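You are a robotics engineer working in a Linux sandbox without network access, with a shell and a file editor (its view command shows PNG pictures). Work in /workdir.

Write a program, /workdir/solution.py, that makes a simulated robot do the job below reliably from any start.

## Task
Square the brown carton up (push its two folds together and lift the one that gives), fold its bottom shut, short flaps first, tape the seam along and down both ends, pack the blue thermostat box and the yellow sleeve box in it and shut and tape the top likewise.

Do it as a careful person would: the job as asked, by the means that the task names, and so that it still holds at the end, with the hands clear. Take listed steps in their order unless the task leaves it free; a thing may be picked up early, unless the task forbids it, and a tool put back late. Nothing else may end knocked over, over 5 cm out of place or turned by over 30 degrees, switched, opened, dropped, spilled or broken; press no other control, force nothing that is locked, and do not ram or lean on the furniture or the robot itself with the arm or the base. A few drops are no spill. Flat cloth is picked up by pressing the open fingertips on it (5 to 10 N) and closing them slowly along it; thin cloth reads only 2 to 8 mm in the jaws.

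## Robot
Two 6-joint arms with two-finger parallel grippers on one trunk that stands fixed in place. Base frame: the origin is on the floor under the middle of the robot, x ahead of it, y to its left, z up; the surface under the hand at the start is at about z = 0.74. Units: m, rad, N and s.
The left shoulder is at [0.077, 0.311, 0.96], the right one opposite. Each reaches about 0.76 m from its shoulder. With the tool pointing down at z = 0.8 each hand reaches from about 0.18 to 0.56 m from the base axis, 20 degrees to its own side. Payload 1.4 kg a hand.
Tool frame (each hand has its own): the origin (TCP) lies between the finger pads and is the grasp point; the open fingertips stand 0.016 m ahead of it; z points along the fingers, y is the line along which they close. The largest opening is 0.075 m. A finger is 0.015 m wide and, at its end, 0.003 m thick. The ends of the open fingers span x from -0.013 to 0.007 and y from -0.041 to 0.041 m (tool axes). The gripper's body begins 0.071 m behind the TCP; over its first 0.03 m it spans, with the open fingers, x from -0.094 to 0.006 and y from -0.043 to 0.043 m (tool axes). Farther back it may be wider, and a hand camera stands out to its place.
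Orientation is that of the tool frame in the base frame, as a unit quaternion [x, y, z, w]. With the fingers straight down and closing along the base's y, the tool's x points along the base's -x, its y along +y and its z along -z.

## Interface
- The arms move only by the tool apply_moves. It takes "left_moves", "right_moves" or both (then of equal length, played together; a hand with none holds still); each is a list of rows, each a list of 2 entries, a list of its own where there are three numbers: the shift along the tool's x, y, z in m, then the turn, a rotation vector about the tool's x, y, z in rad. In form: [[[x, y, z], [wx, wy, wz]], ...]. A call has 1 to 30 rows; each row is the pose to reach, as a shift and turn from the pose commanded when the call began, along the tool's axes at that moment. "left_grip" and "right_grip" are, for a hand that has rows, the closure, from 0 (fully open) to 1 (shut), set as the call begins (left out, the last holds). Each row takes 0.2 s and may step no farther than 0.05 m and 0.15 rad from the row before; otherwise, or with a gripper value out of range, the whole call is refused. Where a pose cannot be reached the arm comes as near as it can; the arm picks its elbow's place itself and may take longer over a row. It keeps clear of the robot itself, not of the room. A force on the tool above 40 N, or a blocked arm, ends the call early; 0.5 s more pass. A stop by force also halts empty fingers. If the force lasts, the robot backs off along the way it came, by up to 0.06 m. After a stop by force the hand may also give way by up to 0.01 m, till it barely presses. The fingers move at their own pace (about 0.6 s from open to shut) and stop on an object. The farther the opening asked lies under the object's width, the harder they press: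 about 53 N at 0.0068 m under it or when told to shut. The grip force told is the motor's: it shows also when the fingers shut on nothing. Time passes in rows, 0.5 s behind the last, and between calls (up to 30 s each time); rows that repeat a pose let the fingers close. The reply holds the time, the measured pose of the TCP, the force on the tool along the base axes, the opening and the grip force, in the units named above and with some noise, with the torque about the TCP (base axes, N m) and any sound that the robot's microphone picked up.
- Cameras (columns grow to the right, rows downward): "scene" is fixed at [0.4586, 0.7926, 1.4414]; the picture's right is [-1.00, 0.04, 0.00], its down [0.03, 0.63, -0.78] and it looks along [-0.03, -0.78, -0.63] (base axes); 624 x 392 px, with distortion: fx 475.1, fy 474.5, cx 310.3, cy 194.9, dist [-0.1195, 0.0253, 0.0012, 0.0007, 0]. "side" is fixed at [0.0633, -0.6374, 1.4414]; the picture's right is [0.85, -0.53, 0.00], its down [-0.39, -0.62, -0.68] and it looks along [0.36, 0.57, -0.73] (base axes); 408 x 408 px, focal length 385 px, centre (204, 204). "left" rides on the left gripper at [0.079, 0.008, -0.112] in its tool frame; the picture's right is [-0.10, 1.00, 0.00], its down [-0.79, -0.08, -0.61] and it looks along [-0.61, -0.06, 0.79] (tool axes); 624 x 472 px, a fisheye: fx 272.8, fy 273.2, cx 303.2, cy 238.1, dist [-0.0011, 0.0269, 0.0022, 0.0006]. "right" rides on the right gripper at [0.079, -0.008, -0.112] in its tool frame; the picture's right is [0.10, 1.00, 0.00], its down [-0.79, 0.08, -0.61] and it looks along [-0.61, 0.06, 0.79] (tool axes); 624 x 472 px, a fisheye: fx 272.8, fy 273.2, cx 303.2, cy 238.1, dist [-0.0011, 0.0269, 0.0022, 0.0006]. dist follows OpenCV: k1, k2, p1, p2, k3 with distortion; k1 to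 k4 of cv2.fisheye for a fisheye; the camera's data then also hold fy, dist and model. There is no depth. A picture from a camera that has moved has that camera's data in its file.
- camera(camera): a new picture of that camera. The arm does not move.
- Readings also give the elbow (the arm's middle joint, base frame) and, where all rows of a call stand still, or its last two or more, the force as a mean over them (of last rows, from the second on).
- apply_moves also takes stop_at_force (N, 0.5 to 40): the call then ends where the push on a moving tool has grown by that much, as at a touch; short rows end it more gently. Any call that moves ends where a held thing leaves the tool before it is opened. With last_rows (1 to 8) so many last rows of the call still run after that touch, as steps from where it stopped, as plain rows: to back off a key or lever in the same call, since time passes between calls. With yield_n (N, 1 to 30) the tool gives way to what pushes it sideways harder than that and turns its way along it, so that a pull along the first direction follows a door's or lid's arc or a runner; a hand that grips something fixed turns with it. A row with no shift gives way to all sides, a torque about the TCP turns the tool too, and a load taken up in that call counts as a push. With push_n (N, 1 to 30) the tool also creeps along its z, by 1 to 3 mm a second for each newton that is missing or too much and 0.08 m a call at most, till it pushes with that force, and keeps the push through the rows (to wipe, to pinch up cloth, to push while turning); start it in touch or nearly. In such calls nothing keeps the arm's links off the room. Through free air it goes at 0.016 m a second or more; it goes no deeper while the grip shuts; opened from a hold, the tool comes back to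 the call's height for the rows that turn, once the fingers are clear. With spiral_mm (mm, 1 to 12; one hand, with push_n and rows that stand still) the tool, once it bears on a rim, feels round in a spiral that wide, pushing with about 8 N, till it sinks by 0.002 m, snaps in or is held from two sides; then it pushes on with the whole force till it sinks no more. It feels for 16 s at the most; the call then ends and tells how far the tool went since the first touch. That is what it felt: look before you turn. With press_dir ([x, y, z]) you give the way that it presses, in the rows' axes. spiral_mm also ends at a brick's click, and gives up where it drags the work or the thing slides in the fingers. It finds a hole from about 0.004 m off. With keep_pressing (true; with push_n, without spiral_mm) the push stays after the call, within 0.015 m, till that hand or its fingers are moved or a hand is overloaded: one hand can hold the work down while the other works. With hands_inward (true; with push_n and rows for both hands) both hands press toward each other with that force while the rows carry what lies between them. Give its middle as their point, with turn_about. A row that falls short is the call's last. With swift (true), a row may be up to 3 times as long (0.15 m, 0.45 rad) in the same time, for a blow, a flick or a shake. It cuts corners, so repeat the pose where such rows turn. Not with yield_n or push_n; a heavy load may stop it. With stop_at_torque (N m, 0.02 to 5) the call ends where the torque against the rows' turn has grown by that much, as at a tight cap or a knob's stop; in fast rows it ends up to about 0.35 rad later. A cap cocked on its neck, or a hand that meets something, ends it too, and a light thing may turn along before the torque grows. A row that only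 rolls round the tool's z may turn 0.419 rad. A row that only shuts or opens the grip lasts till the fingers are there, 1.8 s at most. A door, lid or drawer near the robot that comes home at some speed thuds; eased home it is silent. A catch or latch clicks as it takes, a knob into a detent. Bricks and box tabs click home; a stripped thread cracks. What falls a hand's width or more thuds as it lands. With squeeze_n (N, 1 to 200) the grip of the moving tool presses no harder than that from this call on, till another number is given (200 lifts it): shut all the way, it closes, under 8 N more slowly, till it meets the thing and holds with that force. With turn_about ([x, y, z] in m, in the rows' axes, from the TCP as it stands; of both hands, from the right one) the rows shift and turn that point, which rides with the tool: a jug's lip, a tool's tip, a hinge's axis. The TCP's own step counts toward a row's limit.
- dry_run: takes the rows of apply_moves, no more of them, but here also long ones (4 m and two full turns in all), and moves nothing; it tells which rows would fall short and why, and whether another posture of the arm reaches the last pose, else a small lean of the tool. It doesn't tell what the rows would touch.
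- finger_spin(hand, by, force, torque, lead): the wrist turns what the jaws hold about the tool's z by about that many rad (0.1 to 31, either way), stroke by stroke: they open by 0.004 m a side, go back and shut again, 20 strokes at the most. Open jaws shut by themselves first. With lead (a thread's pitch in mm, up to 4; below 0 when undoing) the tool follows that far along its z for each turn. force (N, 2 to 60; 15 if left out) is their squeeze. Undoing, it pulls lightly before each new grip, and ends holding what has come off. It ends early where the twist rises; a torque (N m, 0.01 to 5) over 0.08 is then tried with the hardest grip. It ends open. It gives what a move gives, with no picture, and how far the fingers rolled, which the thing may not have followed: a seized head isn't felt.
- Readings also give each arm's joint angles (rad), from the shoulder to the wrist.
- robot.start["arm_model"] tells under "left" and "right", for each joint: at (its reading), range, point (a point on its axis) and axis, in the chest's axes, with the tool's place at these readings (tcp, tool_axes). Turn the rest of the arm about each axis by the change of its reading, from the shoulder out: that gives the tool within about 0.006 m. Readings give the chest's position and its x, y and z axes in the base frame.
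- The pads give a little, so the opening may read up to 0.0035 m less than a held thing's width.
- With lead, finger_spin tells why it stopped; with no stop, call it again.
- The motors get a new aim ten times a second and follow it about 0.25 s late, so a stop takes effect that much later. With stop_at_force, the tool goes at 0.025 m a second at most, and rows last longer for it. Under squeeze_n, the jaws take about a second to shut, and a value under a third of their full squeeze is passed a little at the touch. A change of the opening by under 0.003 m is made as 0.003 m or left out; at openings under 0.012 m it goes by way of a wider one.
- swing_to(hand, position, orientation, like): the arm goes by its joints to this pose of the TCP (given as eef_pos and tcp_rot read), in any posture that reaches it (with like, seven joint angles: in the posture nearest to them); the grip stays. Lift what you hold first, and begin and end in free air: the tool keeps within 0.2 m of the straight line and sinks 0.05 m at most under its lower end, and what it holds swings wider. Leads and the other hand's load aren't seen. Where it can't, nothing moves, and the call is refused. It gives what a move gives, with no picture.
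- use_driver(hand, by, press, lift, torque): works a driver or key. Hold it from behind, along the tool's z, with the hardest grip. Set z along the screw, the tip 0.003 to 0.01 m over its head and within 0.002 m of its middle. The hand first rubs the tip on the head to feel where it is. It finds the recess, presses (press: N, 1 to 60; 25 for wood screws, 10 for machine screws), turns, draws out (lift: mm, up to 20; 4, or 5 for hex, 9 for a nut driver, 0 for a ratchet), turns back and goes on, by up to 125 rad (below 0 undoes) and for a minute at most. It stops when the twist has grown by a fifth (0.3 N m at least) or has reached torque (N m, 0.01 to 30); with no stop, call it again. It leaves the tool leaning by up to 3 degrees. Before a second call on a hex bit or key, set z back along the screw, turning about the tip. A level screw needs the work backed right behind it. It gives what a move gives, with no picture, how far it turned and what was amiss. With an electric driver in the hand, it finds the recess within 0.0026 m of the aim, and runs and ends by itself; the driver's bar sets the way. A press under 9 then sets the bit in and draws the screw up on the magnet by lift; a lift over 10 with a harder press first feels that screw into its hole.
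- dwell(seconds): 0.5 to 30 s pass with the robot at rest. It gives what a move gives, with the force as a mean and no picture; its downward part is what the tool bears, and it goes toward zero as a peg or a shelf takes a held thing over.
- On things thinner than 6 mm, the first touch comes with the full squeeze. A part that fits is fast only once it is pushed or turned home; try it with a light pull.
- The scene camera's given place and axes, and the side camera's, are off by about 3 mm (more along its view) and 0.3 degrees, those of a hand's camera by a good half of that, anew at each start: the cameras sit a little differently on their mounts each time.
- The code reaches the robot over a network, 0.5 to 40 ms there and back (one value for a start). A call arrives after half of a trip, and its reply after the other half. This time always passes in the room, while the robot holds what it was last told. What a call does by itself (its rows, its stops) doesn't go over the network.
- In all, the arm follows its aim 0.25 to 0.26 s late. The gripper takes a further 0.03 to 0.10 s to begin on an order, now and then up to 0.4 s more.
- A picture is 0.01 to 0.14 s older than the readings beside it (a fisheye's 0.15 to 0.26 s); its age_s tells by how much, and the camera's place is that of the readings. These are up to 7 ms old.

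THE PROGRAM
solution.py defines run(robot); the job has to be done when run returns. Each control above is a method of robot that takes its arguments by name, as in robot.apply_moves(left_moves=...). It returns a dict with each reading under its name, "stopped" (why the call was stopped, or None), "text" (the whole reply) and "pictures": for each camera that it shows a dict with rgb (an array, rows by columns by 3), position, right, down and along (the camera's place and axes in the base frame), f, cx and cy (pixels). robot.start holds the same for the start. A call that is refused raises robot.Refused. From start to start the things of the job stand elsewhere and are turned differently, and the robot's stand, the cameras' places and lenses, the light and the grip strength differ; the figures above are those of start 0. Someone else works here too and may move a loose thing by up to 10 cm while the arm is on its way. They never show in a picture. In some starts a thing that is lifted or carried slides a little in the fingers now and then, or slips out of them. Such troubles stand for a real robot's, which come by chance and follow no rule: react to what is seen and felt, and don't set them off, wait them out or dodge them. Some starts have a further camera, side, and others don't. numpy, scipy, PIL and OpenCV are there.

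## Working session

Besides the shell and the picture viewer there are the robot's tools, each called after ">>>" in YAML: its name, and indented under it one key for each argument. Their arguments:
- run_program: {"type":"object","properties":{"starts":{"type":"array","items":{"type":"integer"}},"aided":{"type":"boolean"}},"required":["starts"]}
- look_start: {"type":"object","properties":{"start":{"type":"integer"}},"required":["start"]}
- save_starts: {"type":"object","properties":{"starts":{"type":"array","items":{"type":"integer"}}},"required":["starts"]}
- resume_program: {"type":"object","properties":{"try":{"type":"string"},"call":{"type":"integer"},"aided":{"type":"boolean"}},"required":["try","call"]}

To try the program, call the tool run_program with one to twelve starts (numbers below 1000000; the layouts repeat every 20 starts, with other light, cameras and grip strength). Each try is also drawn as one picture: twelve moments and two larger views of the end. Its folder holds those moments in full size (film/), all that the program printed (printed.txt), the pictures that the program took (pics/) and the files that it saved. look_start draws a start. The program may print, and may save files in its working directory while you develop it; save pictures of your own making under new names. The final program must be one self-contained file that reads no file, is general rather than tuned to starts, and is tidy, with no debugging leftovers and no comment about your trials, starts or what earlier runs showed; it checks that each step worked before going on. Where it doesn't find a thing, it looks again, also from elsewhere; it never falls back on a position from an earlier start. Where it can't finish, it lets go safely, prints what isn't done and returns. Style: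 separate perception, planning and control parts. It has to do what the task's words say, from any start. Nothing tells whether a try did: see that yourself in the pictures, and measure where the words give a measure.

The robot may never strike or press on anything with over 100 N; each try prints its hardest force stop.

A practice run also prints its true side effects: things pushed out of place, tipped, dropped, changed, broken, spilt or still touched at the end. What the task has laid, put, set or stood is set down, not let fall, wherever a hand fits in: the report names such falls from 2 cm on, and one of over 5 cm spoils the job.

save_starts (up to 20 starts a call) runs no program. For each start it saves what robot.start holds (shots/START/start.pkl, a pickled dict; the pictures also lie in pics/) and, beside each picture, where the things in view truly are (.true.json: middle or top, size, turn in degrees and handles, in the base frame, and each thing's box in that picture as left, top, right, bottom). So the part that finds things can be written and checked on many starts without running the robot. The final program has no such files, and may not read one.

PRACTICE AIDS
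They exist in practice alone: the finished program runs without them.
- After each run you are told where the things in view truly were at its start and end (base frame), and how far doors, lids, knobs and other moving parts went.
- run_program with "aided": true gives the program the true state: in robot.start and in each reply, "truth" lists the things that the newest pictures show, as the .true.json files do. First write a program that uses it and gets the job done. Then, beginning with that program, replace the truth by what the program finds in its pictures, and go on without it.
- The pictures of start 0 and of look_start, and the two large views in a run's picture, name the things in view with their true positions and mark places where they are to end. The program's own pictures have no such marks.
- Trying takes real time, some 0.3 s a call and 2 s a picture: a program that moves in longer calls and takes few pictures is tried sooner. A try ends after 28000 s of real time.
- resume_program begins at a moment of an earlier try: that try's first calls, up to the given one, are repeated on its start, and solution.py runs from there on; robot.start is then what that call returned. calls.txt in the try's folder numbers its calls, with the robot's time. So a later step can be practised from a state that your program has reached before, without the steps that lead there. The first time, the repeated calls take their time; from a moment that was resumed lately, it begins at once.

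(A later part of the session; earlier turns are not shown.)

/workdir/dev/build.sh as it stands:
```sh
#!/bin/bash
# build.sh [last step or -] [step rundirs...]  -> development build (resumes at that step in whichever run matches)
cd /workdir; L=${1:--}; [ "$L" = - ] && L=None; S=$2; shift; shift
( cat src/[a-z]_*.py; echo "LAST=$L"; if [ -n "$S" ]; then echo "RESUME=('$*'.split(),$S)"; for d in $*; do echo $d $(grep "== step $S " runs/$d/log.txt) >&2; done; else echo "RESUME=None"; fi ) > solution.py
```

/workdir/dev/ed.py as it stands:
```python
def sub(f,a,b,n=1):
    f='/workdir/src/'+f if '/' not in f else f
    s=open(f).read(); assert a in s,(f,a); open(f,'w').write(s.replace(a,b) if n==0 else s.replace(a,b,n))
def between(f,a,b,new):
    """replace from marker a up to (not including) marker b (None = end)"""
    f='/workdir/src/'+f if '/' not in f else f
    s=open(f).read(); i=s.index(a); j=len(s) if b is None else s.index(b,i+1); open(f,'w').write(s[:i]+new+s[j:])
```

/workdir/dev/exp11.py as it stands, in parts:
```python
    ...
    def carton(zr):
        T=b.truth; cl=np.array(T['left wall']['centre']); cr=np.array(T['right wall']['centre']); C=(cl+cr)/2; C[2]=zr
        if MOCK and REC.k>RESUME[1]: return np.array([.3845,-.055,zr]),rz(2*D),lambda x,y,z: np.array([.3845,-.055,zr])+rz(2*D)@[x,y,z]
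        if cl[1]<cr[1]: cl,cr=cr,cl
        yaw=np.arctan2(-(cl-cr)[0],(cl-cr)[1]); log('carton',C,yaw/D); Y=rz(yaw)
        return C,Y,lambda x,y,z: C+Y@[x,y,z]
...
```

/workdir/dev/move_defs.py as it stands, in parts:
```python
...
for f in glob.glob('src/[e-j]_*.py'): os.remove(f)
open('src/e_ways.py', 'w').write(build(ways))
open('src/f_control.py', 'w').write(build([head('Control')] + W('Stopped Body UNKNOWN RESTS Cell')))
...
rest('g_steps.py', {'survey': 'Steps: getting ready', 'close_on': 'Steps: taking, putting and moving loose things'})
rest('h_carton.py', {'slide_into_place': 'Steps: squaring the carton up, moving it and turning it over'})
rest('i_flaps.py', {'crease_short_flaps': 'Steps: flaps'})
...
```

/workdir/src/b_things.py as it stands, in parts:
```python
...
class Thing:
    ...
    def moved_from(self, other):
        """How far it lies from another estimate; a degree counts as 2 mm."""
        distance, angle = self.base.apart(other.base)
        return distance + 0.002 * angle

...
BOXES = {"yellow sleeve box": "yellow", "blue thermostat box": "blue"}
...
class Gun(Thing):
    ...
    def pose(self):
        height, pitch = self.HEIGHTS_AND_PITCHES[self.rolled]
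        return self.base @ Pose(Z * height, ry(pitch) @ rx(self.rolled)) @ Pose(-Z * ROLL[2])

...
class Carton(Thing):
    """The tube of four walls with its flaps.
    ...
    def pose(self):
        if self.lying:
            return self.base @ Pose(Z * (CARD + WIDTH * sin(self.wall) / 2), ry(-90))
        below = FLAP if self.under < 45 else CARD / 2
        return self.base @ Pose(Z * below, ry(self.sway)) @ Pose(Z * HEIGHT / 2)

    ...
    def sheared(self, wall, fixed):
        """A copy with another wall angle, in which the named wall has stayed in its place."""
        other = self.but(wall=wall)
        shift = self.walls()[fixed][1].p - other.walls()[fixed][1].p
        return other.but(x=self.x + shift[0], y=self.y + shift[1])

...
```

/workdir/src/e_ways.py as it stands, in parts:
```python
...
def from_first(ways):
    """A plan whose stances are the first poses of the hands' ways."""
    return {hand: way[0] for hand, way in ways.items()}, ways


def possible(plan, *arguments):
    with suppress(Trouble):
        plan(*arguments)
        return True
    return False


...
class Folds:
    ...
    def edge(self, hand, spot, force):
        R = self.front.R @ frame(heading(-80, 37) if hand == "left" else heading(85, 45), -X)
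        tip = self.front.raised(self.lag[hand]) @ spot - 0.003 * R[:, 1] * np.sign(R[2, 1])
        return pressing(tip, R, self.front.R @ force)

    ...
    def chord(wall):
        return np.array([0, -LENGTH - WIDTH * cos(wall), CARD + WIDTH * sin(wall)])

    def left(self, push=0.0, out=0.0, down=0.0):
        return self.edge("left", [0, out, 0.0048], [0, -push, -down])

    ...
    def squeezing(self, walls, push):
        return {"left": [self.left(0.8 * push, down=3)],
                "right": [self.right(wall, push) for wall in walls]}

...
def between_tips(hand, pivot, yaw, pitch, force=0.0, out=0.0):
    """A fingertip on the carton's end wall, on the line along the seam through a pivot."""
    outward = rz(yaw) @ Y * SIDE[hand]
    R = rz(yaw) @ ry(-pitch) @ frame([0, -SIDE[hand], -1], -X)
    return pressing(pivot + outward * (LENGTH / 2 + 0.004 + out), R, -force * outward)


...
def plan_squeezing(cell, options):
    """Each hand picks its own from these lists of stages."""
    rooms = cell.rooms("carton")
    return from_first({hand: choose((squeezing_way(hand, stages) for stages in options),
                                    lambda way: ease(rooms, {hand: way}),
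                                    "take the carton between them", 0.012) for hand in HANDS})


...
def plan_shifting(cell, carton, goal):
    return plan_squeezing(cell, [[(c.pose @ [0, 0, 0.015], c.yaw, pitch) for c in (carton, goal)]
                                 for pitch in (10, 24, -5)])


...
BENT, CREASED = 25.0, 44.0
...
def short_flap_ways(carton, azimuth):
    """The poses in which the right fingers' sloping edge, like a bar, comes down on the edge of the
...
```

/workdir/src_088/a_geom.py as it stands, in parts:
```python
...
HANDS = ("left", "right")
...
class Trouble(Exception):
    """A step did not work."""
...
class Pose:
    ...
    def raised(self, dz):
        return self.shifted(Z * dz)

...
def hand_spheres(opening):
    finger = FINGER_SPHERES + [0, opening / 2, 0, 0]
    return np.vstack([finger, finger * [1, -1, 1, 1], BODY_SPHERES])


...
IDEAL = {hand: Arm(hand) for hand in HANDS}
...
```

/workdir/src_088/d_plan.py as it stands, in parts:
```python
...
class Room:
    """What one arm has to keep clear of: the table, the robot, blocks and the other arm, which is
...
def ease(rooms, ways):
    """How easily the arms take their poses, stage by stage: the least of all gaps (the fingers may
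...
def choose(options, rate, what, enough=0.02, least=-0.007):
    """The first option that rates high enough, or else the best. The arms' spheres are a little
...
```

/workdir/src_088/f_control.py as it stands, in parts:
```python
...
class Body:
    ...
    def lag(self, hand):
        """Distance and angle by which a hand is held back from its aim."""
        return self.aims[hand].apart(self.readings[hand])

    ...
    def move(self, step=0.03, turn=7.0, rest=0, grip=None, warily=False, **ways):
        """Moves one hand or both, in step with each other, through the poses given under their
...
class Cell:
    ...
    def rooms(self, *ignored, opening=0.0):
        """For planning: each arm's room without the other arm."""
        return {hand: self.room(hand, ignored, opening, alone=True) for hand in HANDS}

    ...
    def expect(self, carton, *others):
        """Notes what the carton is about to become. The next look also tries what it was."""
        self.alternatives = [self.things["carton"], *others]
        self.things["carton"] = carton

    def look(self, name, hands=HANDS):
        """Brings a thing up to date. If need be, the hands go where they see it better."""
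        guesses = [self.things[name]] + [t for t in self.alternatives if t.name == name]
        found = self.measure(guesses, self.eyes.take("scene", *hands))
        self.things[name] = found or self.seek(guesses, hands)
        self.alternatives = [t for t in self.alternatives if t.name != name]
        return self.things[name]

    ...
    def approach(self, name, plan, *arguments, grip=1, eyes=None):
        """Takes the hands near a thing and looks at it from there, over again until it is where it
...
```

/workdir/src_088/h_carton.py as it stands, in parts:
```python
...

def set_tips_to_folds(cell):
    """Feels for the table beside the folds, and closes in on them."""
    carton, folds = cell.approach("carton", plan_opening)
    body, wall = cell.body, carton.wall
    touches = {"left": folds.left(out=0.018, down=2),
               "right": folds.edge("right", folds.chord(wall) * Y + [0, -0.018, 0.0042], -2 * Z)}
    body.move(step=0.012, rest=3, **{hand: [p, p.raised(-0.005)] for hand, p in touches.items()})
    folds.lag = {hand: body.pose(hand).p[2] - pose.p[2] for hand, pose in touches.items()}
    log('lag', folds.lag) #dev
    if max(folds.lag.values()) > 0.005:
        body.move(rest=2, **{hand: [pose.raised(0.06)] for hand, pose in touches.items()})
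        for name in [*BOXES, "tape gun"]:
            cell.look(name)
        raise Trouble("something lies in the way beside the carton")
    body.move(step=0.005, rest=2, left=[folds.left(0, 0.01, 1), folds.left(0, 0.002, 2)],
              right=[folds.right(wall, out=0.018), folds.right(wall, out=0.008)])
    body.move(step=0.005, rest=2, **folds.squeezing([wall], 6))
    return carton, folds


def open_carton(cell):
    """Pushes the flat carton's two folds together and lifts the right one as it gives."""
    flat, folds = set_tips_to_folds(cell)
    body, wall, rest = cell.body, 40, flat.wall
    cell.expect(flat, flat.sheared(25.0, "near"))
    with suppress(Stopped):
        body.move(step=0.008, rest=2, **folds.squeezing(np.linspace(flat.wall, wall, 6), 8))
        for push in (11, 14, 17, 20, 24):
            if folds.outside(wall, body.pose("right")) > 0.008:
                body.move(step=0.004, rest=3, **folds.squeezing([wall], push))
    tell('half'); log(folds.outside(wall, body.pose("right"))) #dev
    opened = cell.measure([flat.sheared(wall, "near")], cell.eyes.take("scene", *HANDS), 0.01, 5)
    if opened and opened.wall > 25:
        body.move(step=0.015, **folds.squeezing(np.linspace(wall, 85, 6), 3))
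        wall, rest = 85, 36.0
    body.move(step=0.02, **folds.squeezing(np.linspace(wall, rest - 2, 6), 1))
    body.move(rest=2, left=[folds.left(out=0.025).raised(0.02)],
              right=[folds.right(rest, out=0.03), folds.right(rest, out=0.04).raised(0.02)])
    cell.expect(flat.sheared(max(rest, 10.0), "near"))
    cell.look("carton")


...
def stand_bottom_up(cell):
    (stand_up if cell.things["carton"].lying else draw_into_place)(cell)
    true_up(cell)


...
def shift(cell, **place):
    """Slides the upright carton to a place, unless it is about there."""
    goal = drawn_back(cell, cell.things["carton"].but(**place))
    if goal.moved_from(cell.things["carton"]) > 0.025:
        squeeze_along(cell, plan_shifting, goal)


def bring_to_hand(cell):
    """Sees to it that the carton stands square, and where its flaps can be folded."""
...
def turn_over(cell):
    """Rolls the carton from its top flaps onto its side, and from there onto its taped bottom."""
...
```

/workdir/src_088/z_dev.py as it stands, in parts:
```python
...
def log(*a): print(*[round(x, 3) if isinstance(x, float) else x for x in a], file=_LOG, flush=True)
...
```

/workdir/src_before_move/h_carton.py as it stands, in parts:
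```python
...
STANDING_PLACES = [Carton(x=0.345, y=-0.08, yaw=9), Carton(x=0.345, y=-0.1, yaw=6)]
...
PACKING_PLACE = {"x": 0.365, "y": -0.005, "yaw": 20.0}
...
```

```bash
cd /workdir && cp src/x_exp.py dev/probe_open.py && rm src/x_exp.py && python3 - <<'E'
exec(open('dev/ed.py').read())
between('h_carton.py','def set_tips_to_folds(cell):','def open_carton(cell):','''def feel_for_table(cell):
    """Sets the fingertips on the table beside the folds. Returns the carton and its folds."""
    body, (carton, folds) = cell.body, cell.approach("carton", plan_opening)
    beside = folds.chord(carton.wall) * Y + [0, -0.018, 0.0042]
    touches = {"left": folds.left(out=0.018, down=2), "right": folds.edge("right", beside, -2 * Z)}
    body.move(step=0.012, rest=3, **{hand: [p, p.raised(-0.005)] for hand, p in touches.items()})
    folds.lag = {hand: body.pose(hand).p[2] - pose.p[2] for hand, pose in touches.items()}
    log('lag', folds.lag) #dev
    if max(folds.lag.values()) > 0.005:
        body.move(rest=2, **{hand: [pose.raised(0.06)] for hand, pose in touches.items()})
        for name in [*BOXES, "tape gun"]:
            cell.look(name)
        raise Trouble("something lies in the way beside the carton")
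    return carton, folds


def close_in_on_folds(cell, folds, wall):
    """The right fingertip tries over again until it bears at just the height of its fold. A hand
    that presses on the table reads 3 mm lower than it is."""
    body, height, lack = cell.body, folds.right(wall).p[2] + 0.003, 0.0015
    body.move(step=0.005, left=[folds.left(0, 0.01, 1)])
    for _ in range(4):
        folds.lag["right"] += np.clip(lack, -0.0025, 0.0025)
        body.move(step=0.005, rest=2, left=[folds.left(0, 0.002, 2)],
                  right=[folds.right(wall, out=0.018), folds.right(wall, out=0.008)])
        body.move(step=0.005, rest=2, **folds.squeezing([wall], 6))
        lack = height - body.pose("right").p[2]
        log('@@ lack', lack * 1e3) #dev
        if abs(lack) < 0.0012:
            return


''')
sub('h_carton.py','''    flat, folds = set_tips_to_folds(cell)
    body, wall, rest = cell.body, 40, flat.wall
    cell.expect(flat, flat.sheared(25.0, "near"))
''','''    flat, folds = feel_for_table(cell)
    body, wall, rest = cell.body, 40, flat.wall
    cell.expect(flat, flat.sheared(25.0, "near"))
    close_in_on_folds(cell, folds, flat.wall)
''')
sub('e_ways.py','''    rooms = cell.rooms("carton")
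    options = (short_flap_ways(carton, azimuth) for azimuth in (90, 96, 85))
    return from_first(choose(options, lambda o: ease(rooms, o), "fold the short flaps", 0.015, -0.02))''','''    rooms, what = cell.rooms("carton"), "fold the short flaps"
    options = (short_flap_ways(carton, azimuth) for azimuth in (90, 96, 85))
    return from_first(choose(options, lambda o: ease(rooms, o), what, 0.015, -0.02))''')
E
f(){ sed -n "$2,$3p" runs/089_start$1/log.txt | sed -E 's/ +/ /g; s/0\.([0-9])/.\1/g; s/ (sc|le|ri|si)[0-9]+\/[0-9]+//g; s/; the commanded.*//' | cut -c1-170; }; f 1125 196 211 | grep -v choose; echo; f 1107 350 399 | grep -v choose
```

```text
 [204] t=344 l [.277 .004 .97 ] e[-1. -0. 0.] .3d F[ 2. -3. -1.] w.029
T [205] carried [.327, -.148, .866] -53.0 90 bbf=39 fbf=39 lbf=86 lw=90 rbf=86 rw=90
 [206] t=351 r [ .389 -.253 1.031] e[-0. -1. 1.] 1.0d F[ 2. -0. 2.] w.030
 [207] t=353 r [ .384 -.188 1.051] e[-0. -2. -0.] 1.0d F[2. 0. 2.] w.030
# [210] fit33 carton q=.93 x=.388 y=-.101 yaw=37 near=39 far=40 sway=1 wall=89 sd2.1 n[0 2 1] f[ 1 0 -2] l[ 0 1 -1] r[ 0 2 -1] | bbf=39 fbf=39 lbf=86 lw=90 rbf=86
== step 9 tape_seam at call 210 t=353 real=440
# [212] fit34 tape g q=1.00 x=.376 y=-.628 yaw=21 sd19.4 
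 [213] t=360 r [ .391 -.649 .87 ] e[-1. 0. -0.] .7d F[-6. 3. -1.] w.030
# [216] fit35 tape g q=.97 x=.379 y=-.629 yaw=22 sd2.5 err [ 5. -0. 0.] yaw .7 tilt 0 handle [ 6. -1. 0.]
styles .025 -157 -142
 [217] t=366 l [ .326 -.094 1.014] e[-4. -0. 0.] .7d F[-5. 5. -3.] w.000
# [220] fit36 carton q=.74 x=.388 y=-.102 yaw=37 near=40 far=33 sway=-1 wall=91 sd3.3 n[ 0 -2 -2] f[-1 0 1] l[-1 0 -1] r[-1 0 -1] | bbf=39 fbf=39 lbf=86 lw=90 rbf=86
styles .025 -157 -142
 [221] t=372 l [ .31 -.1 .924] e[-11. -20. 38.] 1.8d F[-1. 2. 26.] w.000
held [-.017 -.002 -.004]
# [224] fit37 carton q=.57 x=.391 y=-.093 yaw=37 sway=-7 sd2.8 n[ 2 7 -10] f[0 9 9] l[ 1 8 -1] r[ 1 8 -1] | bbf=87 fbf=82 lbf=90 lw=90 rbf=90

 [338] t=597 l [.334 .205 .839] e[-2. -0. -0.] .5d F[-3. 2. -1.] w.075
# [340] fit54 blue t q=1.00 x=.336 y=.205 yaw=-0 sd2.5 err [1. 2. 0.] yaw -.3 tilt 0
 [341] t=601 l [.334 .206 .769] e[-3. -0. 1.] .7d F[-2. 0. 1.] w.075
 [342] t=604 l [.333 .206 .769] e[-3. 0. -0.] .5d F[ 3. -1. 1.] w.053
 [343] t=606 l [.334 .205 .801] e[-1. -0. -4.] .2d F[ 1. 1. -4.] w.053
 [344] t=611 l [.387 .081 .978] e[-2. 0. -3.] .7d F[-8. 5. -6.] w.053
!! INJECT box left [.387 .081 .978]
 [345] t=613 l [.387 .081 .978] e[-2. 0. -3.] .7d F[-1. 0. -0.] w.075
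 [346] t=618 l [.387 .081 .978] e[-3. 0. -3.] .7d F[-0. 0. -0.] w.000
!! retry injected slip
 [347] t=620 l [.387 .081 .978] e[-3. 0. -3.] .7d F[-1. 1. -0.] w.038
 [348] t=621 l [.386 .081 .976] e[-1. 1. -2.] .3d F[-6. 5. -3.] w.038
 [349] t=622 r [ .427 -.246 .985] e[-2. 0. 0.] .4d F[-2. 1. -2.] w.000
 [350] t=624 l [ .366 -.005 .978] e[-0. 1. -2.] .4d F[-5. 5. -2.] w.066
# [353] fit55 carton q=.73 x=.364 y=-.003 yaw=20 near=4 left=-0 far=-1 right=3 sd2.5 f[-1 1 0] n[-1 1 0] l[-2 1 0] r[-1 2 0] | bbf=90 fbf=90 lbf=90 lw=90 rbf=90
inside [.32]
# [354] fit56 blue t q=.12 x=.406 y=.020 yaw=109 sd19.0 err [ 13. -50. -170.] yaw -19.7 tilt 3
 [355] t=626 l [ .365 -.006 .979] e[ 1. 0. -1.] .4d F[-3. 4. -3.] w.071
# [358] fit57 carton q=.74 x=.363 y=-.004 yaw=20 near=4 left=-0 far=-1 right=3 sd2.5 f[-2 0 0] n[-2 1 0] l[-2 1 0] r[-2 1 0] | bbf=90 fbf=90 lbf=90 lw=90 rbf=90
 [359] t=627 r [ .427 -.247 .985] e[-4. 1. 0.] .6d F[-4. 2. -2.] w.000
 [360] t=632 l [.492 .203 .84 ] e[-0. -1. 2.] .6d F[-3. 1. 2.] w.075
 TEXT ['heard: thud']
# [362] fit58 yellow q=.72 x=.489 y=.205 yaw=-1 sd3.0 err [-3. 3. 0.] yaw -.5 tilt 0
 [363] t=636 l [.487 .192 .783] e[ -2. -14. 13.] 4.4d F[ 2. -1. 19.] w.075
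 [364] t=640 l [.489 .204 .769] e[-0. -1. 0.] .3d F[-7. 2. -0.] w.053
 [365] t=642 l [.488 .204 .803] e[-1. -0. -3.] .5d F[ 1. 0. -4.] w.053
 [366] t=644 l [.491 .184 .885] e[-0. -1. -3.] .8d F[ 6. -2. -2.] w.053
!! INJECT box left [.491 .184 .885]
 [367] t=646 l [.491 .185 .888] e[-0. -0. -2.] .4d F[-0. 0. -2.] w.075
 TEXT ['heard: thud']
 [368] t=650 l [.492 .185 .889] e[ 1. -0. 0.] .5d F[-1. 0. -0.] w.000
!! retry injected slip
 [369] t=652 l [.492 .185 .889] e[ 1. -0. 0.] .5d F[-1. 0. -0.] w.038
 [370] t=653 l [.492 .185 .89 ] e[ 0. -1. 1.] .4d F[-7. 3. -2.] w.038
 [371] t=654 r [ .427 -.247 .985] e[ 0. -0. -0.] .0d F[-4. 2. -1.] w.000
 [372] t=657 l [ .363 -.006 .979] e[-1. -0. -1.] .6d F[-2. 2. -3.] w.066
# [375] fit59 carton q=.95 x=.293 y=-.132 yaw=54 near=2 left=0 far=0 right=1 sd2.1 f[-1 0 0] n[-2 2 0] l[-1 2 0] r[-2 1 0] | bbf=90 fbf=90 lbf=90 lw=90 rbf=90
lean left [ .295 -.134 .98 ] .0 6.512
 [376] t=660 l [ .293 -.132 .982] e[-2. 1. 1.] .7d F[-2. 4. -2.] w.066
# [379] fit60 carton q=.95 x=.293 y=-.131 yaw=54 near=1 left=2 far=1 right=-0 sd2.8 f[-1 1 0] n[-2 3 0] l[-1 3 0] r[-2 2 0] | bbf=90 fbf=90 lbf=90 lw=90 rbf=90
inside [-.606]
 [381] t=665 l [.496 .23 .877] e[ 2. -0. 3.] .5d F[-7. 1. -1.] w.066
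# [384] fit61 yellow q=.95 x=.502 y=.179 yaw=-23 sd2.8 err [1. 2. 0.] yaw -.7 tilt 0
!! retry the arms have no room to take the carton between them
```

```bash
cd /workdir && python3 - <<'E'
exec(open('dev/ed.py').read())
between('h_carton.py','def bring_to_hand(cell):','def turn_over(cell):','''def bring_to_hand(cell):
    """Sees to it that the carton stands square, and where its flaps can be folded."""
    carton, place = cell.things["carton"], STANDING_PLACES[0]
    if carton.upright:
        shift(cell, **PACKING_PLACE)
    elif carton.near > BENT:
        shift(cell, x=place.x, y=place.y, yaw=place.yaw)
    elif abs(carton.wall - 90) > 8 or carton.moved_from(place) > 0.045:
        cell.rest("left")
        stand_bottom_up(cell)


''')
E
dev/build.sh - && dev/sp <<'E'
class C:
    def rooms(s,*a,**k): return {h:Room(IDEAL[h],hand_spheres(0),[]) for h in HANDS}
for c in (Carton(x=.39,y=-.1,yaw=39),Carton(x=.37,y=-.09,yaw=25)):
    print(possible(plan_shifting,C(),c,STANDING_PLACES[0]))
E
OMP_NUM_THREADS=1 python3 dev/mock3.py 0 9 | cut -c1-100
```

```text
choose take the carton between them  0.048
False
choose take the carton between them  0.051
choose take the carton between them  0.033
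True
start 9 216 calls 637 s robot 25 s cpu {'margin': (0.1, 163), 'fixed': (0.012, 123, 'left'), 'arms':
start 0 201 calls 607 s robot 27 s cpu {'margin': (0.1, 155), 'fixed': (0.012, 115, 'left'), 'arms':
```

```bash
cd /workdir && dev/sp <<'E'
rooms={h:Room(IDEAL[h],hand_spheres(0),[]) for h in HANDS}
for c in (Carton(x=.39,y=-.1,yaw=39),Carton(x=.293,y=-.131,yaw=54,under=90.),Carton(x=.39,y=-.1,yaw=39,under=90.)):
  for h in HANDS:
    print(h,[round(ease(rooms,{h:[between_tips(h,c.pose@[0,0,.015],c.yaw,p,f,o) for f,o in ((0,.035),(7,0))]}),3) for p in (-30,-20,-5,10,24,38,52)])
E
```

```text
left [0.039, 0.047, 0.05, 0.048, 0.047, 0.031, -0.002]
right [-0.03, -0.03, -0.024, -0.016, -0.007, 0.004, 0.016]
left [-0.043, -0.037, -0.036, -0.037, -0.037, -0.042, -0.041]
right [-0.024, -0.02, -0.013, -0.001, 0.003, 0.006, 0.005]
left [0.039, 0.044, 0.039, 0.016, -0.012, -0.042, -0.037]
right [-0.03, -0.028, -0.019, -0.01, 0.003, 0.022, 0.037]
```

```bash
cd /workdir && python3 - <<'E'
exec(open('dev/ed.py').read())
sub('e_ways.py','for pitch in (10, 24, -5)])','for pitch in (10, 24, -5, 38, 52)])')
E
dev/build.sh -; ls src; cat dev/sm
```

```text
a_geom.py
b_things.py
c_see.py
d_plan.py
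e_ways.py
f_control.py
g_steps.py
h_carton.py
i_flaps.py
j_tape.py
y_run.py
z_dev.py
#!/bin/bash
# sm RUNNUMBER [regex] : retries and stops of all its starts, with their step
for d in /workdir/runs/$1_start*; do echo "${d##*_}:"; awk -v re="${2:-!!|stopped|out of reach|thud}" '/^== step /{s=$3} /^ \[[0-9]+\]/{c=$1} $0 ~ re {print " s" s, c, $0}' $d/log.txt | sed -E 's/ +/ /g; s/; the commanded.*//' | cut -c1-${W:-130} | head -${N:-12}; done
```

>>> run_program:
  starts: [1130,1131,1132,1133,1134,1135,1136,1137,1138,1139,1142,1149]
  aided: true

```text
start 1130: the program ran to its end; ended at 814 s after 460 calls; force stops 0; side effects: none; picture: runs/092_start1130/film.png
truly, at the start (base frame, m): brown carton middle [0.343, -0.192, 0.742], turned -74.0 degrees; blue thermostat box middle [0.449, 0.044, 0.76], turned -178.0 degrees; brown carton inside top [0.3, -0.204, 0.818], turned -74.0 degrees; yellow sleeve box middle [0.391, 0.171, 0.76], turned 54.0 degrees; brown carton left wall middle [0.335, -0.163, 0.748], turned to 2.0 degrees (shut 90.0, open 0.0); brown carton left bottom flap middle [0.253, -0.186, 0.748], turned to 0.0 degrees (shut 90.0, open 0.0); brown carton front bottom flap middle [0.257, -0.216, 0.742], turned to 0.0 degrees (shut 90.0, open 0.0); brown carton left top flap middle [0.417, -0.14, 0.748], turned to 0.0 degrees (shut 90.0, open 0.0); brown carton front top flap middle [0.428, -0.168, 0.742], turned to 0.0 degrees (shut 90.0, open 0.0); brown carton back wall middle [0.383, -0.337, 0.751], turned to 178.0 degrees (shut 90.0, open 0.0); brown carton back bottom flap middle [0.298, -0.36, 0.751], turned to 0.0 degrees (shut 90.0, open 0.0); brown carton back top flap middle [0.469, -0.313, 0.751], turned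 to 0.0 degrees (shut 90.0, open 0.0); red tape gun middle [0.386, -0.523, 0.769], turned 19.0 degrees; leaflet middle [0.71, -0.196, 0.873], turned -93.0 degrees
truly, at the end (base frame, m): brown carton middle [0.451, -0.058, 0.792], turned -53.0 degrees; red tape gun middle [0.389, -0.522, 0.769], turned 19.0 degrees; brown carton back wall middle [0.329, -0.151, 0.792], turned to 90.4 degrees (shut 90.0, open 0.0); brown carton right top flap middle [0.431, -0.16, 0.839], turned to 90.0 degrees (shut 90.0, open 0.0); brown carton back top flap middle [0.359, -0.128, 0.843], turned to 90.3 degrees (shut 90.0, open 0.0); brown carton right wall middle [0.454, -0.19, 0.792], turned to 89.6 degrees (shut 90.0, open 0.0); brown carton back bottom flap middle [0.359, -0.128, 0.742], turned to 90.0 degrees (shut 90.0, open 0.0); brown carton front top flap middle [0.421, -0.081, 0.843], turned to 90.3 degrees (shut 90.0, open 0.0)
truly, parts that move: brown carton left wall turns from 90 (shut) to 0 (open) degrees: 2 at the start, 2 to 131 on the way, 89.6 at the end; brown carton left bottom flap turns from 90 (shut) to 0 (open) degrees: 0 at the start, 0 to 100.4 on the way, 89.7 at the end; brown carton front bottom flap turns from 90 (shut) to 0 (open) degrees: 0 at the start, -1.5 to 90.3 on the way, 90 at the end; brown carton left top flap turns from 90 (shut) to 0 (open) degrees: 0 at the start, -1.4 to 98.1 on the way, 90 at the end; brown carton front top flap turns from 90 (shut) to 0 (open) degrees: 0 at the start, -23.5 to 90.3 on the way, 90.3 at the end; brown carton back wall turns from 90 (shut) to 0 (open) degrees: 178 at the start, 49 to 178 on the way, 90.4 at the end; brown carton back bottom flap turns from 90 (shut) to 0 (open) degrees: 0 at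 the start, -23.3 to 90.3 on the way, 90 at the end; brown carton back top flap turns from 90 (shut) to 0 (open) degrees: 0 at the start, -0.4 to 90.3 on the way, 90.3 at the end

start 1131: the program ran to its end; ended at 814 s after 449 calls; force stops 0; side effects: none; picture: runs/092_start1131/film.png
truly, at the start (base frame, m): brown carton middle [0.465, -0.143, 0.742], turned -101.0 degrees; blue thermostat box middle [0.558, 0.046, 0.76], turned -148.0 degrees; brown carton inside top [0.422, -0.134, 0.818], turned -101.0 degrees; yellow sleeve box middle [0.498, 0.218, 0.76], turned 41.0 degrees; brown carton back bottom flap middle [0.35, -0.273, 0.751], turned to 0.0 degrees (shut 90.0, open 0.0); brown carton front bottom flap middle [0.378, -0.126, 0.742], turned to 0.0 degrees (shut 90.0, open 0.0); brown carton left bottom flap middle [0.388, -0.097, 0.748], turned to 0.0 degrees (shut 90.0, open 0.0); brown carton right bottom flap middle [0.348, -0.303, 0.744], turned to -0.0 degrees (shut 90.0, open 0.0); brown carton back wall middle [0.437, -0.29, 0.751], turned to 178.0 degrees (shut 90.0, open 0.0); brown carton left wall middle [0.471, -0.113, 0.748], turned to 2.0 degrees (shut 90.0, open 0.0); brown carton right wall middle [0.431, -0.32, 0.744], turned to 2.0 degrees (shut 90.0, open 0.0); brown carton back top flap middle [0.524, -0.307, 0.751], turned to 0.0 degrees (shut 90.0, open 0.0); brown carton front top flap middle [0.553, -0.159, 0.742], turned to 0.0 degrees (shut 90.0, open 0.0); brown carton left top flap middle [0.554, -0.129, 0.748], turned to 0.0 degrees (shut 90.0, open 0.0); brown carton right top flap middle [0.515, -0.335, 0.744], turned to -0.0 degrees (shut 90.0, open 0.0); leaflet middle [0.769,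 -0.25, 0.873], turned -90.0 degrees
truly, at the end (base frame, m): brown carton middle [0.462, -0.057, 0.792], turned -59.0 degrees; red tape gun middle [0.432, -0.593, 0.769], turned 10.0 degrees; brown carton right top flap middle [0.432, -0.156, 0.839], turned to 90.0 degrees (shut 90.0, open 0.0); brown carton right wall middle [0.452, -0.189, 0.792], turned to 89.5 degrees (shut 90.0, open 0.0); brown carton back wall middle [0.331, -0.137, 0.792], turned to 90.5 degrees (shut 90.0, open 0.0); brown carton back top flap middle [0.364, -0.118, 0.843], turned to 90.2 degrees (shut 90.0, open 0.0); brown carton back bottom flap middle [0.364, -0.118, 0.742], turned to 90.0 degrees (shut 90.0, open 0.0); brown carton front top flap middle [0.43, -0.077, 0.843], turned to 90.3 degrees (shut 90.0, open 0.0)
truly, parts that move: brown carton back bottom flap turns from 90 (shut) to 0 (open) degrees: 0 at the start, -24.6 to 90.3 on the way, 90 at the end; brown carton front bottom flap turns from 90 (shut) to 0 (open) degrees: 0 at the start, -0.4 to 90.3 on the way, 90 at the end; brown carton left bottom flap turns from 90 (shut) to 0 (open) degrees: 0 at the start, 0 to 102.6 on the way, 89.7 at the end; brown carton right bottom flap turns from 90 (shut) to 0 (open) degrees: -0 at the start, -1.2 to 100.6 on the way, 89.7 at the end; brown carton back wall turns from 90 (shut) to 0 (open) degrees: 178 at the start, 46.7 to 178 on the way, 90.5 at the end; brown carton left wall turns from 90 (shut) to 0 (open) degrees: 2 at the start, 2 to 133.3 on the way, 89.5 at the end; brown carton right wall turns from 90 (shut) to 0 (open) degrees: 2 at the start, 2 to 133.3 on the way, 89.5 at the end; brown carton back top flap turns from 90 (shut) to 0 (open) degrees: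 0 at the start, -0.8 to 90.3 on the way, 90.2 at the end

start 1132: the program ran to its end; ended at 979 s after 529 calls; force stops 0; side effects: none; picture: runs/092_start1132/film.png
truly, at the start (base frame, m): brown carton middle [0.345, -0.226, 0.742], turned -102.0 degrees; blue thermostat box middle [0.278, 0.025, 0.76], turned 143.0 degrees; brown carton inside top [0.301, -0.217, 0.818], turned -102.0 degrees; yellow sleeve box middle [0.502, 0.158, 0.76], turned -85.0 degrees; brown carton left wall middle [0.351, -0.196, 0.748], turned to 2.0 degrees (shut 90.0, open 0.0); brown carton left bottom flap middle [0.268, -0.179, 0.748], turned to 0.0 degrees (shut 90.0, open 0.0); brown carton front bottom flap middle [0.258, -0.208, 0.742], turned to 0.0 degrees (shut 90.0, open 0.0); brown carton left top flap middle [0.434, -0.213, 0.748], turned to 0.0 degrees (shut 90.0, open 0.0); brown carton front top flap middle [0.432, -0.244, 0.742], turned to 0.0 degrees (shut 90.0, open 0.0); brown carton back wall middle [0.315, -0.373, 0.751], turned to 178.0 degrees (shut 90.0, open 0.0); brown carton back bottom flap middle [0.228, -0.355, 0.751], turned to 0.0 degrees (shut 90.0, open 0.0); brown carton back top flap middle [0.402, -0.391, 0.751], turned to 0.0 degrees (shut 90.0, open 0.0); leaflet middle [0.602, -0.258, 0.873], turned -105.0 degrees; red tape gun middle [0.454, -0.584, 0.769], turned -5.0 degrees
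truly, at the end (base frame, m): brown carton middle [0.448, -0.063, 0.792], turned -58.0 degrees; red tape gun middle [0.45, -0.585, 0.769], turned -5.0 degrees; brown carton right top flap middle [0.42, -0.163, 0.839], turned to 89.7 degrees (shut 90.0, open 0.0); brown carton right wall middle [0.44, -0.195, 0.792], turned to 89.6 degrees (shut 90.0, open 0.0); brown carton back top flap middle [0.351, -0.126, 0.843], turned to 90.0 degrees (shut 90.0, open 0.0); brown carton back wall middle [0.319, -0.146, 0.792], turned to 90.4 degrees (shut 90.0, open 0.0); leaflet middle [0.602, -0.259, 0.873], turned -105.0 degrees; brown carton back bottom flap middle [0.351, -0.126, 0.742], turned to 90.0 degrees (shut 90.0, open 0.0); brown carton front top flap middle [0.416, -0.084, 0.844], turned to 89.0 degrees (shut 90.0, open 0.0)
truly, parts that move: brown carton left wall turns from 90 (shut) to 0 (open) degrees: 2 at the start, 2 to 131 on the way, 89.6 at the end; brown carton left bottom flap turns from 90 (shut) to 0 (open) degrees: 0 at the start, 0 to 100.4 on the way, 89.7 at the end; brown carton front bottom flap turns from 90 (shut) to 0 (open) degrees: 0 at the start, -1.3 to 90.3 on the way, 90 at the end; brown carton left top flap turns from 90 (shut) to 0 (open) degrees: 0 at the start, -0.6 to 97.9 on the way, 89.7 at the end; brown carton front top flap turns from 90 (shut) to 0 (open) degrees: 0 at the start, -18.3 to 89 on the way, 89 at the end; brown carton back wall turns from 90 (shut) to 0 (open) degrees: 178 at the start, 49 to 178 on the way, 90.4 at the end; brown carton back bottom flap turns from 90 (shut) to 0 (open) degrees: 0 at the start, -35.7 to 90.3 on the way, 90 at the end; brown carton back top flap turns from 90 (shut) to 0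 (open) degrees: 0 at the start, -0.5 to 90.1 on the way, 90 at the end

start 1133: the program ran to its end; ended at 975 s after 558 calls; force stops 0; side effects: none; picture: runs/092_start1133/film.png
truly, at the start (base frame, m): brown carton middle [0.288, -0.223, 0.742], turned -65.0 degrees; blue thermostat box middle [0.458, -0.011, 0.76], turned -38.0 degrees; brown carton inside top [0.248, -0.242, 0.818], turned -65.0 degrees; yellow sleeve box middle [0.304, 0.138, 0.76], turned -156.0 degrees; brown carton front bottom flap middle [0.208, -0.261, 0.742], turned to 0.0 degrees (shut 90.0, open 0.0); brown carton left bottom flap middle [0.199, -0.232, 0.748], turned to 0.0 degrees (shut 90.0, open 0.0); brown carton left wall middle [0.275, -0.195, 0.748], turned to 2.0 degrees (shut 90.0, open 0.0); brown carton back bottom flap middle [0.273, -0.396, 0.751], turned to 0.0 degrees (shut 90.0, open 0.0); brown carton back wall middle [0.353, -0.358, 0.751], turned to 178.0 degrees (shut 90.0, open 0.0); brown carton left top flap middle [0.352, -0.159, 0.748], turned to 0.0 degrees (shut 90.0, open 0.0); brown carton front top flap middle [0.369, -0.184, 0.742], turned to 0.0 degrees (shut 90.0, open 0.0); brown carton back top flap middle [0.433, -0.32, 0.751], turned to 0.0 degrees (shut 90.0, open 0.0); leaflet middle [0.685, -0.221, 0.873], turned -91.0 degrees
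truly, at the end (base frame, m): brown carton middle [0.448, -0.061, 0.792], turned -54.0 degrees; red tape gun middle [0.465, -0.631, 0.769], turned 15.0 degrees; brown carton right top flap middle [0.426, -0.162, 0.839], turned to 90.0 degrees (shut 90.0, open 0.0); brown carton back wall middle [0.324, -0.152, 0.792], turned to 90.5 degrees (shut 90.0, open 0.0); brown carton back top flap middle [0.355, -0.129, 0.843], turned to 90.3 degrees (shut 90.0, open 0.0); brown carton right wall middle [0.449, -0.193, 0.792], turned to 89.5 degrees (shut 90.0, open 0.0); brown carton back bottom flap middle [0.355, -0.129, 0.742], turned to 90.0 degrees (shut 90.0, open 0.0); brown carton front top flap middle [0.417, -0.083, 0.843], turned to 90.3 degrees (shut 90.0, open 0.0)
truly, parts that move: brown carton front bottom flap turns from 90 (shut) to 0 (open) degrees: 0 at the start, -1.5 to 90.3 on the way, 90 at the end; brown carton left bottom flap turns from 90 (shut) to 0 (open) degrees: 0 at the start, 0 to 101.3 on the way, 89.7 at the end; brown carton left wall turns from 90 (shut) to 0 (open) degrees: 2 at the start, 2 to 131.2 on the way, 89.5 at the end; brown carton back bottom flap turns from 90 (shut) to 0 (open) degrees: 0 at the start, -21.5 to 90.3 on the way, 90 at the end; brown carton back wall turns from 90 (shut) to 0 (open) degrees: 178 at the start, 48.8 to 178 on the way, 90.5 at the end; brown carton left top flap turns from 90 (shut) to 0 (open) degrees: 0 at the start, -1.9 to 98.2 on the way, 90 at the end; brown carton front top flap turns from 90 (shut) to 0 (open) degrees: 0 at the start, -22.1 to 90.3 on the way, 90.3 at the end; brown carton back top flap turns from 90 (shut) to 0 (open) degrees: 0 at the start, -0.4 to 90.3 on the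 way, 90.3 at the end

start 1134: the program ran to its end; ended at 798 s after 443 calls; force stops 0; side effects: none; picture: runs/092_start1134/film.png
truly, at the start (base frame, m): brown carton middle [0.445, -0.255, 0.742], turned -90.0 degrees; blue thermostat box middle [0.468, -0.081, 0.76], turned -20.0 degrees; brown carton inside top [0.4, -0.255, 0.818], turned -90.0 degrees; yellow sleeve box middle [0.517, 0.081, 0.76], turned -88.0 degrees; brown carton left bottom flap middle [0.36, -0.225, 0.748], turned to 0.0 degrees (shut 90.0, open 0.0); brown carton front bottom flap middle [0.356, -0.255, 0.742], turned to 0.0 degrees (shut 90.0, open 0.0); brown carton left wall middle [0.445, -0.225, 0.748], turned to 2.0 degrees (shut 90.0, open 0.0); brown carton back bottom flap middle [0.356, -0.405, 0.751], turned to 0.0 degrees (shut 90.0, open 0.0); brown carton back wall middle [0.445, -0.405, 0.751], turned to 178.0 degrees (shut 90.0, open 0.0); brown carton right bottom flap middle [0.36, -0.435, 0.744], turned to -0.0 degrees (shut 90.0, open 0.0); brown carton left top flap middle [0.53, -0.225, 0.748], turned to 0.0 degrees (shut 90.0, open 0.0); brown carton front top flap middle [0.534, -0.255, 0.742], turned to 0.0 degrees (shut 90.0, open 0.0); brown carton back top flap middle [0.534, -0.405, 0.751], turned to 0.0 degrees (shut 90.0, open 0.0)
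truly, at the end (base frame, m): brown carton middle [0.448, -0.062, 0.792], turned -57.0 degrees; brown carton right top flap middle [0.42, -0.162, 0.839], turned to 90.0 degrees (shut 90.0, open 0.0); brown carton right wall middle [0.441, -0.194, 0.792], turned to 89.6 degrees (shut 90.0, open 0.0); brown carton back top flap middle [0.351, -0.125, 0.843], turned to 90.3 degrees (shut 90.0, open 0.0); brown carton back wall middle [0.319, -0.146, 0.792], turned to 90.4 degrees (shut 90.0, open 0.0); red tape gun middle [0.474, -0.684, 0.769], turned 5.0 degrees; brown carton back bottom flap middle [0.351, -0.125, 0.742], turned to 90.0 degrees (shut 90.0, open 0.0); brown carton front top flap middle [0.416, -0.083, 0.843], turned to 90.3 degrees (shut 90.0, open 0.0)
truly, parts that move: brown carton left bottom flap turns from 90 (shut) to 0 (open) degrees: 0 at the start, 0 to 104.7 on the way, 89.7 at the end; brown carton front bottom flap turns from 90 (shut) to 0 (open) degrees: 0 at the start, -1.5 to 90.3 on the way, 90 at the end; brown carton left wall turns from 90 (shut) to 0 (open) degrees: 2 at the start, 2 to 132.6 on the way, 89.6 at the end; brown carton back bottom flap turns from 90 (shut) to 0 (open) degrees: 0 at the start, -23.6 to 90.3 on the way, 90 at the end; brown carton back wall turns from 90 (shut) to 0 (open) degrees: 178 at the start, 47.4 to 178 on the way, 90.4 at the end; brown carton right bottom flap turns from 90 (shut) to 0 (open) degrees: -0 at the start, -1.9 to 99.9 on the way, 89.7 at the end; brown carton left top flap turns from 90 (shut) to 0 (open) degrees: 0 at the start, -1.4 to 98.2 on the way, 90 at the end; brown carton front top flap turns from 90 (shut) to 0 (open) degrees: 0 at the start, -21.7 to 90.3 on the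 way, 90.3 at the end

start 1135: the program ran to its end; ended at 795 s after 445 calls; force stops 0; side effects: none; picture: runs/092_start1135/film.png
truly, at the start (base frame, m): brown carton middle [0.47, -0.241, 0.742], turned -89.0 degrees; blue thermostat box middle [0.514, -0.06, 0.76], turned 163.0 degrees; brown carton inside top [0.425, -0.242, 0.818], turned -89.0 degrees; yellow sleeve box middle [0.422, 0.086, 0.76], turned -17.0 degrees; brown carton left bottom flap middle [0.384, -0.212, 0.748], turned to 0.0 degrees (shut 90.0, open 0.0); brown carton front bottom flap middle [0.381, -0.242, 0.742], turned to 0.0 degrees (shut 90.0, open 0.0); brown carton left wall middle [0.469, -0.211, 0.748], turned to 2.0 degrees (shut 90.0, open 0.0); brown carton back bottom flap middle [0.383, -0.392, 0.751], turned to 0.0 degrees (shut 90.0, open 0.0); brown carton right bottom flap middle [0.388, -0.422, 0.744], turned to -0.0 degrees (shut 90.0, open 0.0); brown carton back wall middle [0.472, -0.391, 0.751], turned to 178.0 degrees (shut 90.0, open 0.0); brown carton left top flap middle [0.554, -0.209, 0.748], turned to 0.0 degrees (shut 90.0, open 0.0); brown carton front top flap middle [0.559, -0.239, 0.742], turned to 0.0 degrees (shut 90.0, open 0.0); brown carton right wall middle [0.473, -0.421, 0.744], turned to 2.0 degrees (shut 90.0, open 0.0); brown carton back top flap middle [0.561, -0.389, 0.751], turned to 0.0 degrees (shut 90.0, open 0.0); brown carton right top flap middle [0.558, -0.42, 0.744], turned to -0.0 degrees (shut 90.0, open 0.0); leaflet middle [0.72, -0.27, 0.873], turned -94.0 degrees
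truly, at the end (base frame, m): brown carton middle [0.448, -0.058, 0.792], turned -54.0 degrees; red tape gun middle [0.462, -0.591, 0.769], turned -2.0 degrees; brown carton right top flap middle [0.426, -0.159, 0.839], turned to 90.0 degrees (shut 90.0, open 0.0); brown carton back wall middle [0.324, -0.148, 0.792], turned to 90.4 degrees (shut 90.0, open 0.0); brown carton back top flap middle [0.355, -0.126, 0.843], turned to 90.3 degrees (shut 90.0, open 0.0); brown carton right wall middle [0.448, -0.19, 0.792], turned to 89.6 degrees (shut 90.0, open 0.0); brown carton back bottom flap middle [0.355, -0.126, 0.742], turned to 90.0 degrees (shut 90.0, open 0.0); brown carton front top flap middle [0.417, -0.08, 0.843], turned to 90.3 degrees (shut 90.0, open 0.0)
truly, parts that move: brown carton left bottom flap turns from 90 (shut) to 0 (open) degrees: 0 at the start, 0 to 103.6 on the way, 89.7 at the end; brown carton front bottom flap turns from 90 (shut) to 0 (open) degrees: 0 at the start, 0 to 90.3 on the way, 90 at the end; brown carton left wall turns from 90 (shut) to 0 (open) degrees: 2 at the start, 2 to 133 on the way, 89.6 at the end; brown carton back bottom flap turns from 90 (shut) to 0 (open) degrees: 0 at the start, -23.6 to 90.3 on the way, 90 at the end; brown carton right bottom flap turns from 90 (shut) to 0 (open) degrees: -0 at the start, -2 to 99.2 on the way, 89.7 at the end; brown carton back wall turns from 90 (shut) to 0 (open) degrees: 178 at the start, 47 to 178 on the way, 90.4 at the end; brown carton left top flap turns from 90 (shut) to 0 (open) degrees: 0 at the start, -1.4 to 98.2 on the way, 90 at the end; brown carton front top flap turns from 90 (shut) to 0 (open) degrees: 0 at the start, -23.5 to 90.3 on the way, 90.3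 at the end

start 1136: the program ran to its end; ended at 825 s after 469 calls; force stops 0; side effects: none; picture: runs/092_start1136/film.png
truly, at the start (base frame, m): brown carton middle [0.423, -0.257, 0.742], turned -121.0 degrees; blue thermostat box middle [0.394, -0.022, 0.76], turned 124.0 degrees; brown carton inside top [0.385, -0.233, 0.818], turned -121.0 degrees; yellow sleeve box middle [0.606, 0.042, 0.76], turned -168.0 degrees; brown carton left bottom flap middle [0.366, -0.187, 0.748], turned to 0.0 degrees (shut 90.0, open 0.0); brown carton front bottom flap middle [0.347, -0.21, 0.742], turned to 0.0 degrees (shut 90.0, open 0.0); brown carton back bottom flap middle [0.27, -0.339, 0.751], turned to 0.0 degrees (shut 90.0, open 0.0); brown carton left wall middle [0.439, -0.231, 0.748], turned to 2.0 degrees (shut 90.0, open 0.0); brown carton back wall middle [0.346, -0.385, 0.751], turned to 178.0 degrees (shut 90.0, open 0.0); brown carton right bottom flap middle [0.257, -0.366, 0.744], turned to -0.0 degrees (shut 90.0, open 0.0); brown carton right wall middle [0.33, -0.411, 0.744], turned to 2.0 degrees (shut 90.0, open 0.0); brown carton left top flap middle [0.512, -0.275, 0.748], turned to 0.0 degrees (shut 90.0, open 0.0); brown carton front top flap middle [0.499, -0.303, 0.742], turned to 0.0 degrees (shut 90.0, open 0.0); brown carton back top flap middle [0.421, -0.431, 0.751], turned to 0.0 degrees (shut 90.0, open 0.0); brown carton right top flap middle [0.402, -0.455, 0.744], turned to -0.0 degrees (shut 90.0, open 0.0)
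truly, at the end (base frame, m): brown carton middle [0.464, -0.062, 0.792], turned -60.0 degrees; brown carton right top flap middle [0.432, -0.161, 0.839], turned to 90.0 degrees (shut 90.0, open 0.0); brown carton right wall middle [0.451, -0.194, 0.792], turned to 89.6 degrees (shut 90.0, open 0.0); red tape gun middle [0.472, -0.7, 0.769], turned -6.0 degrees; brown carton back top flap middle [0.365, -0.121, 0.843], turned to 90.3 degrees (shut 90.0, open 0.0); brown carton back wall middle [0.332, -0.14, 0.792], turned to 90.4 degrees (shut 90.0, open 0.0); brown carton back bottom flap middle [0.365, -0.121, 0.742], turned to 90.0 degrees (shut 90.0, open 0.0)
truly, parts that move: brown carton left bottom flap turns from 90 (shut) to 0 (open) degrees: 0 at the start, 0 to 104.4 on the way, 89.7 at the end; brown carton front bottom flap turns from 90 (shut) to 0 (open) degrees: 0 at the start, -1.5 to 90.3 on the way, 90 at the end; brown carton back bottom flap turns from 90 (shut) to 0 (open) degrees: 0 at the start, -23.1 to 90.3 on the way, 90 at the end; brown carton left wall turns from 90 (shut) to 0 (open) degrees: 2 at the start, 2 to 131.6 on the way, 89.6 at the end; brown carton back wall turns from 90 (shut) to 0 (open) degrees: 178 at the start, 48.4 to 178 on the way, 90.4 at the end; brown carton right bottom flap turns from 90 (shut) to 0 (open) degrees: -0 at the start, -1.5 to 100.6 on the way, 89.7 at the end; brown carton right wall turns from 90 (shut) to 0 (open) degrees: 2 at the start, 2 to 131.6 on the way, 89.6 at the end; brown carton left top flap turns from 90 (shut) to 0 (open) degrees: 0 at the start, -1.4 to 98.1 on the way, 90 at the end

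start 1137: the program ran to its end; ended at 861 s after 483 calls; force stops 0; side effects: none; picture: runs/092_start1137/film.png
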